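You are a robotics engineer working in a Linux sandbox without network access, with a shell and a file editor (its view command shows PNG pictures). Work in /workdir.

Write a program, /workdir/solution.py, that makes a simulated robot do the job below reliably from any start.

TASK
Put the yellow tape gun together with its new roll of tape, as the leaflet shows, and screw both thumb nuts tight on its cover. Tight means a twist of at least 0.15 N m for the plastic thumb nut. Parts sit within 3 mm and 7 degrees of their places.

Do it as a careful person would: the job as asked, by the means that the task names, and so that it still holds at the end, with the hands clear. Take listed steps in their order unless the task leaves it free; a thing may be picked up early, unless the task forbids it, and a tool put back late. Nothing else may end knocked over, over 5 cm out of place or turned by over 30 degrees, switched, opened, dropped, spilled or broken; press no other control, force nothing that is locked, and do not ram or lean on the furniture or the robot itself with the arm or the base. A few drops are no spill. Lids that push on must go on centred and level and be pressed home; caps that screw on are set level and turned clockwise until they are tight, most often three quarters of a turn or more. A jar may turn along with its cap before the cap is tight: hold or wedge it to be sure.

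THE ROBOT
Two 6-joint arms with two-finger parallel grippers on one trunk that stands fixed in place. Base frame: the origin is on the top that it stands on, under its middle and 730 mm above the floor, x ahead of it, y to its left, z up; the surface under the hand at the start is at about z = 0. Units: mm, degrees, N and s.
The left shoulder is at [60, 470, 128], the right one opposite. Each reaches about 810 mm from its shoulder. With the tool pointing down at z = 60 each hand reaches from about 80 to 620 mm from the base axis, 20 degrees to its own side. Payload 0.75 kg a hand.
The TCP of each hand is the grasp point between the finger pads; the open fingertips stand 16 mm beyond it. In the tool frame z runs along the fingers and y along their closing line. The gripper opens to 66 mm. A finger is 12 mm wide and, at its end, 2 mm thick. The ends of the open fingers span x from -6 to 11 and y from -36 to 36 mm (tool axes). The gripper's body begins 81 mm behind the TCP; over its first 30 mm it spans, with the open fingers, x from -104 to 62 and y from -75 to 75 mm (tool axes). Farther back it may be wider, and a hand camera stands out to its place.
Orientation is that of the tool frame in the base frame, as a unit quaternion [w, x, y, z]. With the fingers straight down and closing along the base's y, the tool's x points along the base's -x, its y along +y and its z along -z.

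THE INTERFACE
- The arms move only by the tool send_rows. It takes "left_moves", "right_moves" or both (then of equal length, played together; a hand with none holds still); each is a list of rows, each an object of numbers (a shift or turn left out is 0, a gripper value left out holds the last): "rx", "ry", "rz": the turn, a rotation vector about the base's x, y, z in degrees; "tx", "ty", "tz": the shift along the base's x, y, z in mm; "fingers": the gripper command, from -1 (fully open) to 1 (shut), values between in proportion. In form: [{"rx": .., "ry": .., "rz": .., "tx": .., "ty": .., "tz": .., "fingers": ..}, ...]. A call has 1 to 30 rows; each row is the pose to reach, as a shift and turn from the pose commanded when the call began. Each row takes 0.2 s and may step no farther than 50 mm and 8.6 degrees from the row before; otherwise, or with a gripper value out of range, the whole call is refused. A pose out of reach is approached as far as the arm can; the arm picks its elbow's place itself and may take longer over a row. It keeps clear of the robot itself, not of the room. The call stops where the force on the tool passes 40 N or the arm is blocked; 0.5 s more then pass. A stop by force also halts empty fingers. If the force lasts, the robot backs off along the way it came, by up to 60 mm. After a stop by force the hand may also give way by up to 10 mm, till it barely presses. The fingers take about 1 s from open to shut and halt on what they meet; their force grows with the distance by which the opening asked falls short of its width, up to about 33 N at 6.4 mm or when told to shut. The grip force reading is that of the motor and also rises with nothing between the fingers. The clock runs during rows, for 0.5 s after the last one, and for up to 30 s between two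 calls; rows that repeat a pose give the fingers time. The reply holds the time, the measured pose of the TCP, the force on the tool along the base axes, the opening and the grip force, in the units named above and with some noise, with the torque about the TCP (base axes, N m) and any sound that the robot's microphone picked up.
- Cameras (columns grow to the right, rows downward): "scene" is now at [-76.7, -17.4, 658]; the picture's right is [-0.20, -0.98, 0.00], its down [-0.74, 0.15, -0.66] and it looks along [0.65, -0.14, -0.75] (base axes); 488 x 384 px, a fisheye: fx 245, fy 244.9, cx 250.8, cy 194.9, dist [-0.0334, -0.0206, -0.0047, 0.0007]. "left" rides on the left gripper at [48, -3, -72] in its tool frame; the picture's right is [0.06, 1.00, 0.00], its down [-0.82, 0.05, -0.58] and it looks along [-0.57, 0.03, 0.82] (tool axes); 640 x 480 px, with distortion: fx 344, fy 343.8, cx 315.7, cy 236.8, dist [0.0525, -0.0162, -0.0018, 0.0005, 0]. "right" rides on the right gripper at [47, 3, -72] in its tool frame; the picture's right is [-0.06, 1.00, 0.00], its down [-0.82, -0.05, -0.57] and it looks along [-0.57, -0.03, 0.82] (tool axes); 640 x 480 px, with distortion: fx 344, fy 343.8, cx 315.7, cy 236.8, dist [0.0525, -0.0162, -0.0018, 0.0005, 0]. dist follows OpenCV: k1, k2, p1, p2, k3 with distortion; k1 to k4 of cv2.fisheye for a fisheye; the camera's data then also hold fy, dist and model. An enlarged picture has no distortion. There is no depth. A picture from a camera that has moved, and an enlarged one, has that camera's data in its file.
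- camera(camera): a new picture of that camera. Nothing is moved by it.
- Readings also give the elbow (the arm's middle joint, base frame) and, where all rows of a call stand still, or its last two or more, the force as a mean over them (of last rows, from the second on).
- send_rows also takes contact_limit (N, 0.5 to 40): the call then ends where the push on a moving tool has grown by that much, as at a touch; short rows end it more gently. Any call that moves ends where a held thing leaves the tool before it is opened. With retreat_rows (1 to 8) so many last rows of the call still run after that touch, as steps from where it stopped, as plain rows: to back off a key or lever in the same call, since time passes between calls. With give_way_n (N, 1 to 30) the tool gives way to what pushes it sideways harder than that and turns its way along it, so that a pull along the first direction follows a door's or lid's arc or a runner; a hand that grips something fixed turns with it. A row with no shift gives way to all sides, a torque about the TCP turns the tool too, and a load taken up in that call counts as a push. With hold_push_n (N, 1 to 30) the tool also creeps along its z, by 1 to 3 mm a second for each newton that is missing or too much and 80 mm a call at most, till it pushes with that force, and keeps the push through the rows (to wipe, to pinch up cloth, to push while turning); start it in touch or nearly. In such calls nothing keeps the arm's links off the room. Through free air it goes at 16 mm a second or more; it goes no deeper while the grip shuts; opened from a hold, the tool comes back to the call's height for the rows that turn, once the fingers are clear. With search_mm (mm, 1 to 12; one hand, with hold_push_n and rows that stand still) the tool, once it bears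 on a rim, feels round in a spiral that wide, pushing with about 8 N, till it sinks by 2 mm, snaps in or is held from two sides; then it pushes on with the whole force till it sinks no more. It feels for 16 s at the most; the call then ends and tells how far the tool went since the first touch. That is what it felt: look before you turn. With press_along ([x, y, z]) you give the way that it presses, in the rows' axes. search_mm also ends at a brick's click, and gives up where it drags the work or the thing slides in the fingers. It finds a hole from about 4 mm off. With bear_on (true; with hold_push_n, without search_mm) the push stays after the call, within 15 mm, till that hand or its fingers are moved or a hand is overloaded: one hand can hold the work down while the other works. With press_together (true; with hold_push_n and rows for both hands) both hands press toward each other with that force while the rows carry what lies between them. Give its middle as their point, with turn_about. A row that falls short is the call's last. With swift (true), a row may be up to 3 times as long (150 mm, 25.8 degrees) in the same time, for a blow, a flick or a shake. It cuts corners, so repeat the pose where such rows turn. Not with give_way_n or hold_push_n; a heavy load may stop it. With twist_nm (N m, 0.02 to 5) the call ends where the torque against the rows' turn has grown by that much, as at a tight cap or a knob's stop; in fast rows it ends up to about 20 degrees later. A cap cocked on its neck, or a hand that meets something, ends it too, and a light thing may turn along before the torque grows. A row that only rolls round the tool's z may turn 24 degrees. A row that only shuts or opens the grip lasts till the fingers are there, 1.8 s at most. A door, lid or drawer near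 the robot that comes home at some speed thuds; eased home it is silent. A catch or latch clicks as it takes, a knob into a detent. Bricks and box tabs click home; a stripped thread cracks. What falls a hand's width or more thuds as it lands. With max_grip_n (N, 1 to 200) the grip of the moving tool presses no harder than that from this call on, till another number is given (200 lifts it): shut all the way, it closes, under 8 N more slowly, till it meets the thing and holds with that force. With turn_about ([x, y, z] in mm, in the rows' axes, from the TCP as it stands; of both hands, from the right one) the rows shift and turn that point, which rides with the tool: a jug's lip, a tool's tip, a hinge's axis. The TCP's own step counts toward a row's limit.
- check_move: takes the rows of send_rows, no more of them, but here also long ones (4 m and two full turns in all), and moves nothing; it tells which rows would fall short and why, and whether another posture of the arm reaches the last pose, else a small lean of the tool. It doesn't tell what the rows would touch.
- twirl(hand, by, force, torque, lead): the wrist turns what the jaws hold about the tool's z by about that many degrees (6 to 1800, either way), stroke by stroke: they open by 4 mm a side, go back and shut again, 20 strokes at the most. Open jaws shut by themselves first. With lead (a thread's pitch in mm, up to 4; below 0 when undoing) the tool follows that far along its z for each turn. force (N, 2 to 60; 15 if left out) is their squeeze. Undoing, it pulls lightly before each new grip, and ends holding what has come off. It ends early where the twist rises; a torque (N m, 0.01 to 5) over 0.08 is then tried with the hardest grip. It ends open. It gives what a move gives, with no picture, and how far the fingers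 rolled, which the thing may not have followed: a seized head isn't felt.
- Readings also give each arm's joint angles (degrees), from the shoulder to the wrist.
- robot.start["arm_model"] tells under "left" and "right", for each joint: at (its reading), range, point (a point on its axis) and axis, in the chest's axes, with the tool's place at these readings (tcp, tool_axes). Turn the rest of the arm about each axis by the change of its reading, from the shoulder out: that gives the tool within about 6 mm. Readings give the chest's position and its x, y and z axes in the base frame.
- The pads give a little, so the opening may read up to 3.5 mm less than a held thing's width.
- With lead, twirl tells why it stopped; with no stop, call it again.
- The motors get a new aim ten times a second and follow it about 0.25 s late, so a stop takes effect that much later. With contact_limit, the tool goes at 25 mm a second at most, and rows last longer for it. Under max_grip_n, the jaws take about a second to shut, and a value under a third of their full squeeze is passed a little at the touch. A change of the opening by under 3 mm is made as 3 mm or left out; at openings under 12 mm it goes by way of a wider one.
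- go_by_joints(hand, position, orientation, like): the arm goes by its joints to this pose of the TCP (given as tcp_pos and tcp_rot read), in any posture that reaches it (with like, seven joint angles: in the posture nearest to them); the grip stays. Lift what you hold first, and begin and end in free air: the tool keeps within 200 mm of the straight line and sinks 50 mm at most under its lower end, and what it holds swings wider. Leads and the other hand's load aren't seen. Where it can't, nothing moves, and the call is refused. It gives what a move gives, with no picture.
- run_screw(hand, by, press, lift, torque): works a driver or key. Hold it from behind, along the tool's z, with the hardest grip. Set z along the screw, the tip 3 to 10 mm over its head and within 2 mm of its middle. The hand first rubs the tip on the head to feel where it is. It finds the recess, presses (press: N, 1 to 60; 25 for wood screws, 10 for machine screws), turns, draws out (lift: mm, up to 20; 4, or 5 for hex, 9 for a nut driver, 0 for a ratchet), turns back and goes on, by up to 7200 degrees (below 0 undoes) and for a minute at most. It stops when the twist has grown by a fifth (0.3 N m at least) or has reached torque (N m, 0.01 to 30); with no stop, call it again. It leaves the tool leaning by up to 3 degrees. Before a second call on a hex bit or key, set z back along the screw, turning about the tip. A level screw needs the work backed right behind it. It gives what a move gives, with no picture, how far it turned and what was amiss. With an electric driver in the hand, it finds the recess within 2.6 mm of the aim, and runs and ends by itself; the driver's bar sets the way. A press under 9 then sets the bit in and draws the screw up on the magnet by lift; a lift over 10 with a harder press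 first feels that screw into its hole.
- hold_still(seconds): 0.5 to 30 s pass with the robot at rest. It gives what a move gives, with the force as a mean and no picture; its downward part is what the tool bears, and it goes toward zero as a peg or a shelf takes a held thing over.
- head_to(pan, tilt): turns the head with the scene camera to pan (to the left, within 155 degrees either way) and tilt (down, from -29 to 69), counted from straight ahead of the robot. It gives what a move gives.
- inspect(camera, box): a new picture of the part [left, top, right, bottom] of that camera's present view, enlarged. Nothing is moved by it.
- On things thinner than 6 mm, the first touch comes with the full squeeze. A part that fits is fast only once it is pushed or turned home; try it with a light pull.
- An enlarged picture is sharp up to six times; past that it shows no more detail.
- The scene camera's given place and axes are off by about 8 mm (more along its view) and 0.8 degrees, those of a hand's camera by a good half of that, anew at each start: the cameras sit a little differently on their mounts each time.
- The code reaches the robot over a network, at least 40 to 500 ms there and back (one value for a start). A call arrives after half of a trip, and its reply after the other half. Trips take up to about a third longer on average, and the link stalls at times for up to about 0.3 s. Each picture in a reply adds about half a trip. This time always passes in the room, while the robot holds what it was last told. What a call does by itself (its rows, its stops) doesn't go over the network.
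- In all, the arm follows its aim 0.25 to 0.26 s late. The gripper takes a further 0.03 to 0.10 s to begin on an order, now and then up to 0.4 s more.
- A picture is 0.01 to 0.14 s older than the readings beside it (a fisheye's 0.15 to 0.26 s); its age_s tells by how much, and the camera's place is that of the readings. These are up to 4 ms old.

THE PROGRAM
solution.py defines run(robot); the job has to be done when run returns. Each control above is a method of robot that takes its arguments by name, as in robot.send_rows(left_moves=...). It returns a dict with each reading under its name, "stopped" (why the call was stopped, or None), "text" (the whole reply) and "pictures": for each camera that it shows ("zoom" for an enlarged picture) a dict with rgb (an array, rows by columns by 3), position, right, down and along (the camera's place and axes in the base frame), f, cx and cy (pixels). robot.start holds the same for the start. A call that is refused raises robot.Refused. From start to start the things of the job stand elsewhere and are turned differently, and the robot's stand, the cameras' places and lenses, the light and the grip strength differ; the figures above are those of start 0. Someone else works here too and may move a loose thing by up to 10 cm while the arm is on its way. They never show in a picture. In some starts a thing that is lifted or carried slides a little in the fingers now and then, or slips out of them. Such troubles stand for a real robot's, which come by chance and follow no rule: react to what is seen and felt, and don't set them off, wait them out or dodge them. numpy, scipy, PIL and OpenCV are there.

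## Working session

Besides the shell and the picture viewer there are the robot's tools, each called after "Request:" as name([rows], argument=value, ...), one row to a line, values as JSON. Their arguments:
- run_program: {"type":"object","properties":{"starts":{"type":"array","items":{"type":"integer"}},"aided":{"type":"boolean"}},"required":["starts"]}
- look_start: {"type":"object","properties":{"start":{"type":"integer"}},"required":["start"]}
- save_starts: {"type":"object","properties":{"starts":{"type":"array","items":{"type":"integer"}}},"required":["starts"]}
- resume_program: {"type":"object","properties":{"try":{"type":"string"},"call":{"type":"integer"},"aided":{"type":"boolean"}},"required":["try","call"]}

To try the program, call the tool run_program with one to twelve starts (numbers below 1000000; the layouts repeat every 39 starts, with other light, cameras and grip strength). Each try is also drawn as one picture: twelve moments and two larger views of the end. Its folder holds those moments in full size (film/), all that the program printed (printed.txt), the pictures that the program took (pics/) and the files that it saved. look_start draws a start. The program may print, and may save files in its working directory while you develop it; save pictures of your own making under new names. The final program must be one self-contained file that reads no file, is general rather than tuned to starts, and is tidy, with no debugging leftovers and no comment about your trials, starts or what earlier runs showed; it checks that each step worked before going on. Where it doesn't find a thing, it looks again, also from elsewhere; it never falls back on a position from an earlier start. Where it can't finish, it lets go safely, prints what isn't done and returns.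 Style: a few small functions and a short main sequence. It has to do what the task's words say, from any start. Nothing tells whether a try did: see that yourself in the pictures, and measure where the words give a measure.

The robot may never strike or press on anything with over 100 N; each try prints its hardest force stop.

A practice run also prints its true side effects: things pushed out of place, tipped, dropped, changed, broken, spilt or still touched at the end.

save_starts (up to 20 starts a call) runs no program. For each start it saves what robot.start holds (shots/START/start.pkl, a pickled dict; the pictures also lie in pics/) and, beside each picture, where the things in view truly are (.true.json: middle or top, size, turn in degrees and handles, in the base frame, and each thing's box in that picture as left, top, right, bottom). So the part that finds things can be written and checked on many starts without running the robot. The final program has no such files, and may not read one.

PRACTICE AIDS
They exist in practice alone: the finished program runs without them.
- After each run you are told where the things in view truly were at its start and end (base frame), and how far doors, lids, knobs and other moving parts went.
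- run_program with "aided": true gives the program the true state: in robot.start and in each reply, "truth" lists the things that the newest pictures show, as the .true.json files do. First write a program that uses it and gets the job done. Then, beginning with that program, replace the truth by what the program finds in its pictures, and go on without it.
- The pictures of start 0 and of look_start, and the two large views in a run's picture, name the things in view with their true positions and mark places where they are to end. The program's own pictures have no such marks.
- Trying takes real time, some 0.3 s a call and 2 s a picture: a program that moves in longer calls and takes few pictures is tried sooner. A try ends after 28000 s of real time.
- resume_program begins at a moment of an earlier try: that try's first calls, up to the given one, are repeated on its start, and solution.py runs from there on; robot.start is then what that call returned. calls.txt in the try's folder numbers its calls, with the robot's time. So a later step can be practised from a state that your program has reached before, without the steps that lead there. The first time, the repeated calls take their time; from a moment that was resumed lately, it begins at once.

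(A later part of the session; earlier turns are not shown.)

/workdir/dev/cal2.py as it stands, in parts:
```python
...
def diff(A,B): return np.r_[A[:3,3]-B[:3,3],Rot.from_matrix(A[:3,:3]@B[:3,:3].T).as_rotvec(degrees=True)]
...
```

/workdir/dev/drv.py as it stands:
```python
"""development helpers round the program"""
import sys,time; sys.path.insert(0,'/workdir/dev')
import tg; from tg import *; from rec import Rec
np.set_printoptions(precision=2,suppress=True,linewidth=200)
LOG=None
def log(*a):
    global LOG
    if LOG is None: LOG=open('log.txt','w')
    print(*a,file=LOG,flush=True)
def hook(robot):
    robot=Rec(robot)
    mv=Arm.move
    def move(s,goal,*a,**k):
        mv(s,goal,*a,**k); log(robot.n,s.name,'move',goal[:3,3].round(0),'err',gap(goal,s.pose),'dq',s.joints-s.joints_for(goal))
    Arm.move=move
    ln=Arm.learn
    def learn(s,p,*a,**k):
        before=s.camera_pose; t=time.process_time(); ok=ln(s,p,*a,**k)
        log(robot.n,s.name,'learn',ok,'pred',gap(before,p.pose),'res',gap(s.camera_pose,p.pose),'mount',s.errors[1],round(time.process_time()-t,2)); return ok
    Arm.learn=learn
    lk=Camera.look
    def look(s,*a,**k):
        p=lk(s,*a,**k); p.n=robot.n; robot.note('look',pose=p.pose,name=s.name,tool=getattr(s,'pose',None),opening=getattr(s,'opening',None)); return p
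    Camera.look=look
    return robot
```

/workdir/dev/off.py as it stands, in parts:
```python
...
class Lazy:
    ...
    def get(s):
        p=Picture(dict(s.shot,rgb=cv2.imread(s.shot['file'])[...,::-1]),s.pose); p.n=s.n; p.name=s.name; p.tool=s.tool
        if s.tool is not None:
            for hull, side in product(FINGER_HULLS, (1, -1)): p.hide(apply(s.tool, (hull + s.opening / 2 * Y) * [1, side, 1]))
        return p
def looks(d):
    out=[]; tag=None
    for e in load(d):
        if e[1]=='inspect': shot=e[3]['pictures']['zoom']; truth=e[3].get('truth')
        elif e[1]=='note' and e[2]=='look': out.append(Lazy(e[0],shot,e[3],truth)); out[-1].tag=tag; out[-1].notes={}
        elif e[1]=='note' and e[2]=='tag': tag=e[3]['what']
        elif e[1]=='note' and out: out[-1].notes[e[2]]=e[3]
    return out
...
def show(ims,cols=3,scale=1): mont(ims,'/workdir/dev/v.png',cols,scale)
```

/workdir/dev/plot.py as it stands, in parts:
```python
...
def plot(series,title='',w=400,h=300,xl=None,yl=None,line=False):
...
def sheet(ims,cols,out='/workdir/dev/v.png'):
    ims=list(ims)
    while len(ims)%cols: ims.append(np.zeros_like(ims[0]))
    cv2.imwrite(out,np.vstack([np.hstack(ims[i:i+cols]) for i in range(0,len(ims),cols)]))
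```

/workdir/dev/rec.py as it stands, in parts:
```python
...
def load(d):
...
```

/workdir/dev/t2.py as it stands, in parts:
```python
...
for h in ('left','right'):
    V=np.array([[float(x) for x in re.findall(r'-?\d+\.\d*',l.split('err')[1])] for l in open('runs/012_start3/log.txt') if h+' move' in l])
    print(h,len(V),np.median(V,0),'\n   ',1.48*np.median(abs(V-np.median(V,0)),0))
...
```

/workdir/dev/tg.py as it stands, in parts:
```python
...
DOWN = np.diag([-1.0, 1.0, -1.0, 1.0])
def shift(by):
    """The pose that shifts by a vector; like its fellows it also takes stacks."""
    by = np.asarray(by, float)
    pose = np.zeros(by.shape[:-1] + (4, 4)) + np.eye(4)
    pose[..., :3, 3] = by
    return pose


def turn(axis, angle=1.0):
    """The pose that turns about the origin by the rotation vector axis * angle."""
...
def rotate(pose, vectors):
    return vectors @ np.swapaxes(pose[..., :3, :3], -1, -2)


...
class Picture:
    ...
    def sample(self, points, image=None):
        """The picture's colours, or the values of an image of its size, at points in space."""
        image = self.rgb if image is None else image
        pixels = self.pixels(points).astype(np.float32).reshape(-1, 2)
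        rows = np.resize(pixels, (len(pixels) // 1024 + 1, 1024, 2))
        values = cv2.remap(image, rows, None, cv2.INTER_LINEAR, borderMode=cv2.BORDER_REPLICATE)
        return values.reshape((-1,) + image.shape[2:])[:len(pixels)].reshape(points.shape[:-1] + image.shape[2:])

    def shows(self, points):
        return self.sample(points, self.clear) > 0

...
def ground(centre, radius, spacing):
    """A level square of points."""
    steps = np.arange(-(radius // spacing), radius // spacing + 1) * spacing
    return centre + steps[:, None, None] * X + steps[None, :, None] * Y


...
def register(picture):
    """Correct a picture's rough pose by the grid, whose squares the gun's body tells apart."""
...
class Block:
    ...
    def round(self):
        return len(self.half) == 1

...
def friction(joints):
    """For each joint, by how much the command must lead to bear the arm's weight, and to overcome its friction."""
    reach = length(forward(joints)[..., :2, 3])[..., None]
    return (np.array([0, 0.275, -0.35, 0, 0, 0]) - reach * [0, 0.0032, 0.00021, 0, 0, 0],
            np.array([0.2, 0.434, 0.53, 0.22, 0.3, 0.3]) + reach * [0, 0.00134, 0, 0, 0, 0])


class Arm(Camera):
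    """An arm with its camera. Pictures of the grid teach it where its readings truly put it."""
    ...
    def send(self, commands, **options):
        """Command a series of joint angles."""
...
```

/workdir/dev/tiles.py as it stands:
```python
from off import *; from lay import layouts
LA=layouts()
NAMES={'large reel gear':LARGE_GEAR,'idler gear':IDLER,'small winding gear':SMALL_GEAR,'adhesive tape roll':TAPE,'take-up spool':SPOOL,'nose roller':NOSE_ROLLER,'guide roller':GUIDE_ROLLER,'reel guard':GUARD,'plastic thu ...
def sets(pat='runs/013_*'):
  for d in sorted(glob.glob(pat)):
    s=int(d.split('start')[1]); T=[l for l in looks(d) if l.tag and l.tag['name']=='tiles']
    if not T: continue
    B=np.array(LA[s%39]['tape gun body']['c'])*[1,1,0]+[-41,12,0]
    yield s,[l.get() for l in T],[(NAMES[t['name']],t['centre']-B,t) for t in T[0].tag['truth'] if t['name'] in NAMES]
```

View /workdir/dev/v.png

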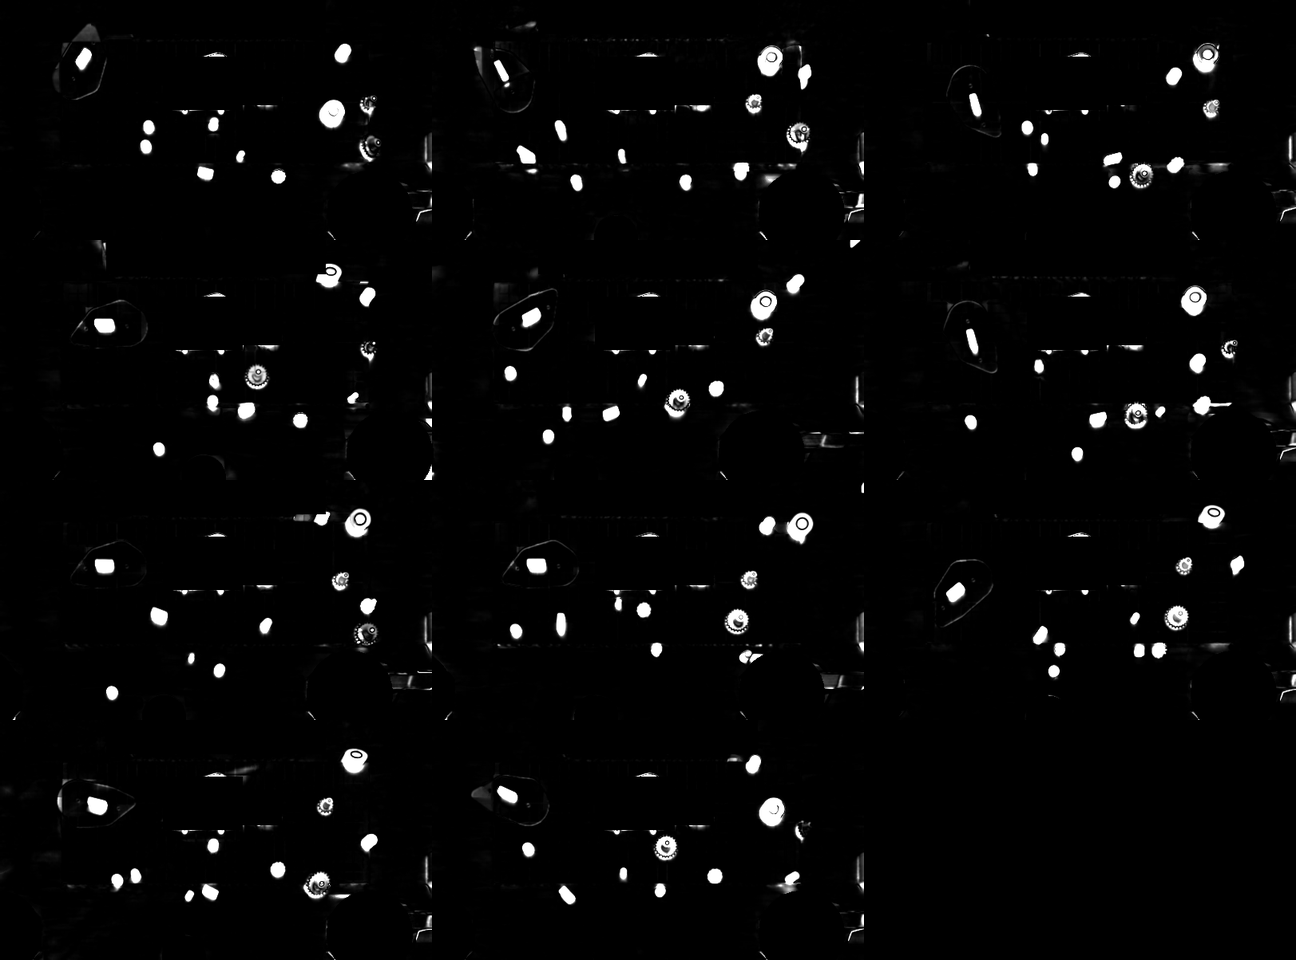

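```bash
cd /workdir; cat > solution.py <<'E'
import sys; sys.path.insert(0,'/workdir/dev')
from drv import *
import pickle
def run(robot):
    robot=hook(robot); rng=np.random.default_rng(1)
    arms=[Arm(robot,n) for n in('left','right')]; a=arms[1]
    a.move(shift([380,-80,100])@turn(Z,50)@DOWN); home=a.joints.copy(); D=[]
    for i in range(240):
        q=a.joints.copy(); sag,grip=friction(q)
        way=np.where(abs(q-home)>1.5,np.sign(home-q),rng.choice([-1,1],6))*(rng.random(6)<.7)
        lead=way*(grip*rng.uniform(.5,1,6)+rng.uniform(0,.45,6)); n=(1,3,8)[i%3]
        rest=q+sag+way*np.maximum(abs(lead)-grip,0)
        a.send([q+sag+lead]*n+[rest]); D.append((n,lead,a.joints-q,grip))
    pickle.dump(D,open('d.pkl','wb'))
E
cat > dev/n1.py <<'E'
import pickle,glob,numpy as np; from plot import *
ims=[]
for d in sorted(glob.glob('runs/014_*')):
    D=pickle.load(open(d+'/d.pkl','rb')); n,L,Q,G=map(np.array,zip(*D))
    for j in (0,1,2,3,4):
        ims.append(plot([(L[n==k,j],Q[n==k,j]) for k in(1,3,8)],f'J{j} band {G[0,j]:.2f} idle sd {Q[L[:,j]==0,j].std():.3f}',w=330,h=300))
sheet(ims,5)
E
```

```text
(no output)
```

Request:
run_program(starts=[3,9])

```text
start 3: the program ran to its end; ended at 390 s after 243 calls; force stops 0; side effects: none; picture: runs/014_start3/film.png
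truly, at the start (base frame, mm): large reel gear middle [271.0, -408.0, 22.0], turned 86.0 degrees; idler gear middle [237.0, -33.0, 22.0], turned -32.0 degrees; small winding gear middle [345.0, -265.0, 22.0], turned -90.0 degrees; adhesive tape roll middle [369.0, -401.0, 17.0], turned -118.0 degrees; take-up spool middle [453.0, -356.0, 18.0], turned 119.0 degrees; guide roller middle [262.0, -343.0, 21.0], turned -2.0 degrees; nose roller middle [242.0, -178.0, 21.0], turned 108.0 degrees; reel guard middle [159.0, -134.0, 9.0], turned -95.0 degrees; tape gun cover middle [340.0, 286.0, 19.0], turned 154.0 degrees; plastic thumb nut middle [191.0, 261.0, 16.0], turned 130.0 degrees; plastic thumb nut middle [266.0, 90.0, 16.0], turned -104.0 degrees; grey project board middle [345.0, -30.0, 13.0], turned -90.0 degrees; tape gun body middle [386.0, -42.0, 30.0], turned -90.0 degrees; tape gun leaflet middle [610.0, -30.0, 133.0], turned -90.0 degrees; white tray middle [230.0, -630.0, 14.0], turned -90.0 degrees
truly, at the end (base frame, mm): large reel gear middle [271.0, -408.0, 22.0], turned 86.0 degrees; idler gear middle [237.0, -33.0, 22.0], turned -32.0 degrees; small winding gear middle [345.0, -265.0, 22.0], turned -90.0 degrees; adhesive tape roll middle [369.0, -401.0, 17.0], turned -118.0 degrees; take-up spool middle [453.0, -356.0, 18.0], turned 119.0 degrees; nose roller middle [242.0, -178.0, 21.0], turned 108.0 degrees; reel guard middle [159.0, -134.0, 9.0], turned -95.0 degrees; tape gun cover middle [340.0, 286.0, 19.0], turned 154.0 degrees; plastic thumb nut middle [191.0, 261.0, 16.0], turned 130.0 degrees; plastic thumb nut middle [266.0, 90.0, 16.0], turned -104.0 degrees; tape gun body middle [386.0, -42.0, 30.0], turned -90.0 degrees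; grey project board middle [345.0, -30.0, 13.0], turned -90.0 degrees; tape gun leaflet middle [610.0, -30.0, 133.0], turned -90.0 degrees; wooden stamp middle [290.0, 720.0, 11.0], turned -82.0 degrees

start 9: the program ran to its end; ended at 433 s after 243 calls; force stops 0; side effects: none; picture: runs/014_start9/film.png
truly, at the start (base frame, mm): large reel gear middle [265.0, -155.0, 22.0], turned -90.0 degrees; idler gear middle [198.0, -70.0, 22.0], turned 16.0 degrees; small winding gear middle [377.0, -436.0, 22.0], turned -16.0 degrees; adhesive tape roll middle [455.0, -515.0, 17.0], turned -40.0 degrees; take-up spool middle [448.0, -397.0, 18.0], turned 76.0 degrees; nose roller middle [152.0, -225.0, 10.0], turned 27.0 degrees; reel guard middle [160.0, 135.0, 9.0], turned 134.0 degrees; tape gun cover middle [407.0, 156.0, 19.0], turned 83.0 degrees; plastic thumb nut middle [250.0, -28.0, 16.0], turned -102.0 degrees; plastic thumb nut middle [270.0, 235.0, 16.0], turned -132.0 degrees; wooden stamp middle [290.0, 620.0, 11.0], turned -82.0 degrees; box leaflet middle [518.0, 780.0, 133.0], turned -90.0 degrees; tape gun body middle [386.0, -142.0, 30.0], turned -90.0 degrees; grey project board middle [345.0, -130.0, 13.0], turned -90.0 degrees
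truly, at the end (base frame, mm): large reel gear middle [265.0, -155.0, 22.0], turned -90.0 degrees; idler gear middle [198.0, -70.0, 22.0], turned 16.0 degrees; small winding gear middle [377.0, -436.0, 22.0], turned -16.0 degrees; adhesive tape roll middle [455.0, -515.0, 17.0], turned -40.0 degrees; take-up spool middle [448.0, -397.0, 18.0], turned 76.0 degrees; nose roller middle [152.0, -225.0, 10.0], turned 27.0 degrees; reel guard middle [160.0, 135.0, 9.0], turned 134.0 degrees; tape gun cover middle [407.0, 156.0, 19.0], turned 83.0 degrees; plastic thumb nut middle [250.0, -28.0, 16.0], turned -102.0 degrees; plastic thumb nut middle [270.0, 235.0, 16.0], turned -132.0 degrees; grey project board middle [345.0, -130.0, 13.0], turned -90.0 degrees; tape gun body middle [386.0, -142.0, 30.0], turned -90.0 degrees; tape gun leaflet middle [610.0, -130.0, 133.0], turned -90.0 degrees; wooden stamp middle [290.0, 620.0, 11.0], turned -82.0 degrees; box leaflet middle [518.0, 780.0, 133.0], turned -90.0 degrees
```

```bash
cd /workdir; python3 dev/n1.py
```

```text
(no output)
```

View /workdir/dev/v.png

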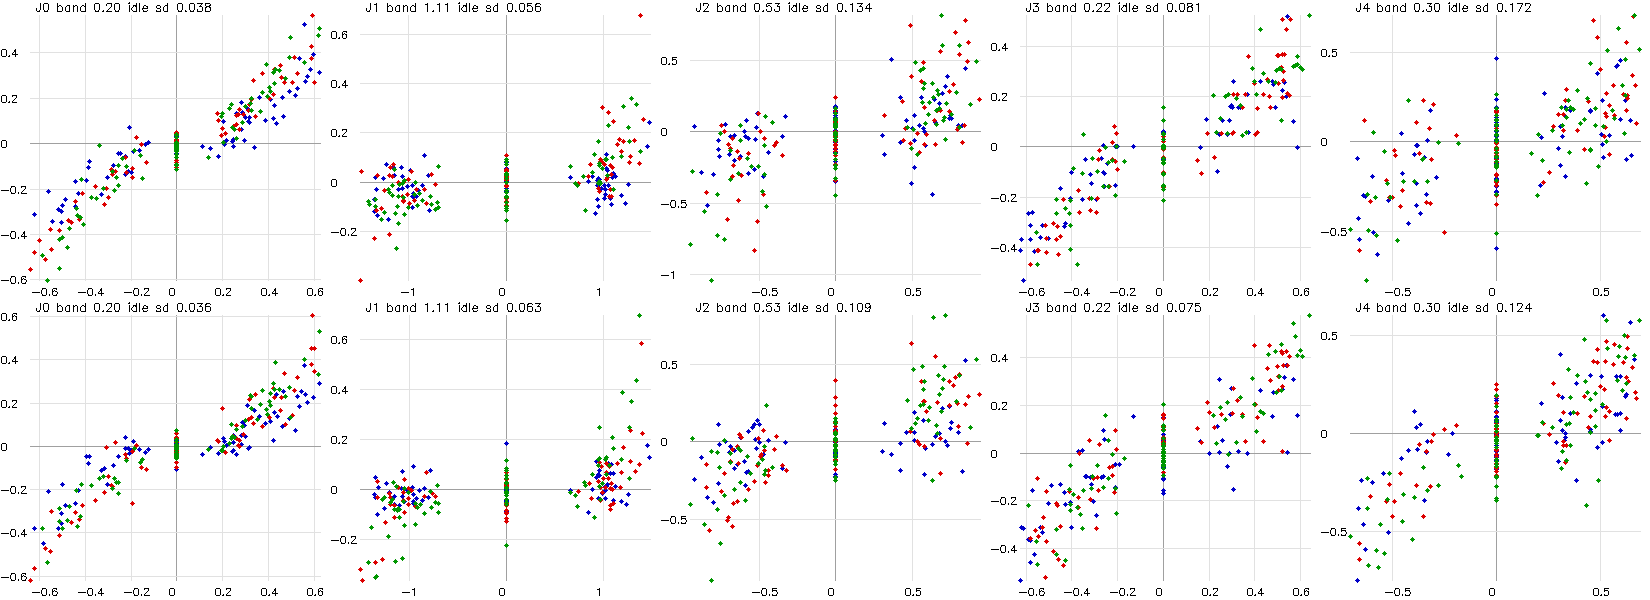

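```bash
cd /workdir; cat > dev/n2.py <<'E'
from off import *
for d in sorted(glob.glob('runs/014_*')):
    E=[e for e in load(d) if e[1]=='send_rows']; print({k:v for k,v in E[5][3].items() if 'right' in k and ('tcp' in k or 'joint' in k)})
    D=pickle.load(open(d+'/d.pkl','rb')); n,L,Q,G=map(np.array,zip(*D))
    P=np.array([e[3]['right_tcp_pos'] for e in E])[-241:]; dP=rotate(turn(Z,-50),np.diff(P,axis=0))
    J=np.array([e[3]['right_joint angles'] for e in E])[-241:][:,[0,1,3,4,5,6]]; dJ=np.diff(J,axis=0)
    print('ik-joint diff sd',(dJ-Q).std(0).round(3)*100)
    print('idle sd by joints',[dJ[L[:,j]==0,j].std().round(3) for j in range(6)])
    k=(L[:,2]==0)&(L[:,4]==0); print(k.sum(),dP[k].std(0),np.corrcoef(Q[k,2],Q[k,4])[0,1]); print(dP[k,0])
    k=(L[:,0]==0)&(L[:,3]==0); print(k.sum(),dP[k].std(0))
E
python3 dev/n2.py
```

```text
{'right_tcp_pos': [386.7, -83.9, 102.3], 'right_tcp_rot': [0.003, -0.417, 0.909, -0.005], 'right_joint angles': [50.0, 32.0, 0.0, 67.4, -0.7, 80.6, 0.7], "right joints allow a turn about the tool's z of": [170.0, -170.0]}
ik-joint diff sd [ 4.4  6.4 10.6  6.4 11.2  8.9]
idle sd by joints [np.float64(0.039), np.float64(0.021), np.float64(0.118), np.float64(0.074), np.float64(0.169), np.float64(0.067)]
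25 [0.2  2.14 0.47] -0.8951592094910702
[ 0.03  0.04  0.01  0.25  0.55 -0.1   0.3   0.4   0.11  0.2   0.05  0.03  0.25  0.58  0.58  0.05  0.27 -0.17 -0.01  0.04 -0.04  0.33  0.38  0.07  0.16]
16 [1.18 0.24 0.84]
{'right_tcp_pos': [382.8, -82.3, 102.5], 'right_tcp_rot': [-0.002, -0.417, 0.909, 0.0], 'right_joint angles': [50.2, 32.0, 0.0, 67.4, 0.1, 80.9, 0.9], "right joints allow a turn about the tool's z of": [170.0, -170.0]}
ik-joint diff sd [ 4.8  6.9 10.9  7.1 11.   7.6]
idle sd by joints [np.float64(0.044), np.float64(0.032), np.float64(0.08), np.float64(0.067), np.float64(0.135), np.float64(0.057)]
25 [0.35 1.81 0.44] -0.6804889511441109
[ 0.13  0.4   0.36  0.12  0.34  0.34  0.59  0.68  0.21  0.39  0.4   0.22 -1.07 -0.09  0.39 -0.09  0.08 -0.22  0.44  0.55  0.54 -0.09  0.54  0.06  0.01]
16 [1.33 0.27 1.03]
```

```bash
cd /workdir; cat > dev/g1.py <<'E'
from tiles import *
A=looks('runs/012_start3'); c=np.array([35,-20,25.]); P=ground(c,165,.35)[::-1,::-1][220:-220]
W=[l for l in A if l.name!='scene' and l.shot['f']<360]; W.sort(key=lambda l:-l.get().shows(P[::20,::20]).sum()); ims=[]
for l in W[:2]:
    p=l.get(); register(p); im=np.ascontiguousarray((255*(p.sample(P)/255)**.7*p.shows(P)[...,None]).astype('u1')); print(p.eye)
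    f=lambda x,y:(int((P[0,0,1]-y)/.35),int((P[0,0,0]-x)/.35))
    for x in range(-40,121,20): cv2.putText(im,str(x),f(x,144),0,.4,(255,0,0))
    for y in range(-180,141,20):
        cv2.putText(im,str(y),f(-50,y),0,.4,(255,0,0))
        for x in range(-40,121,20): cv2.circle(im,f(x,y),1,(255,0,0),-1)
    ims.append(im)
show(ims,1)
E
python3 dev/g1.py
```

```text
[-89.3  206.54 222.35]
[-107.22  185.98  172.83]
```

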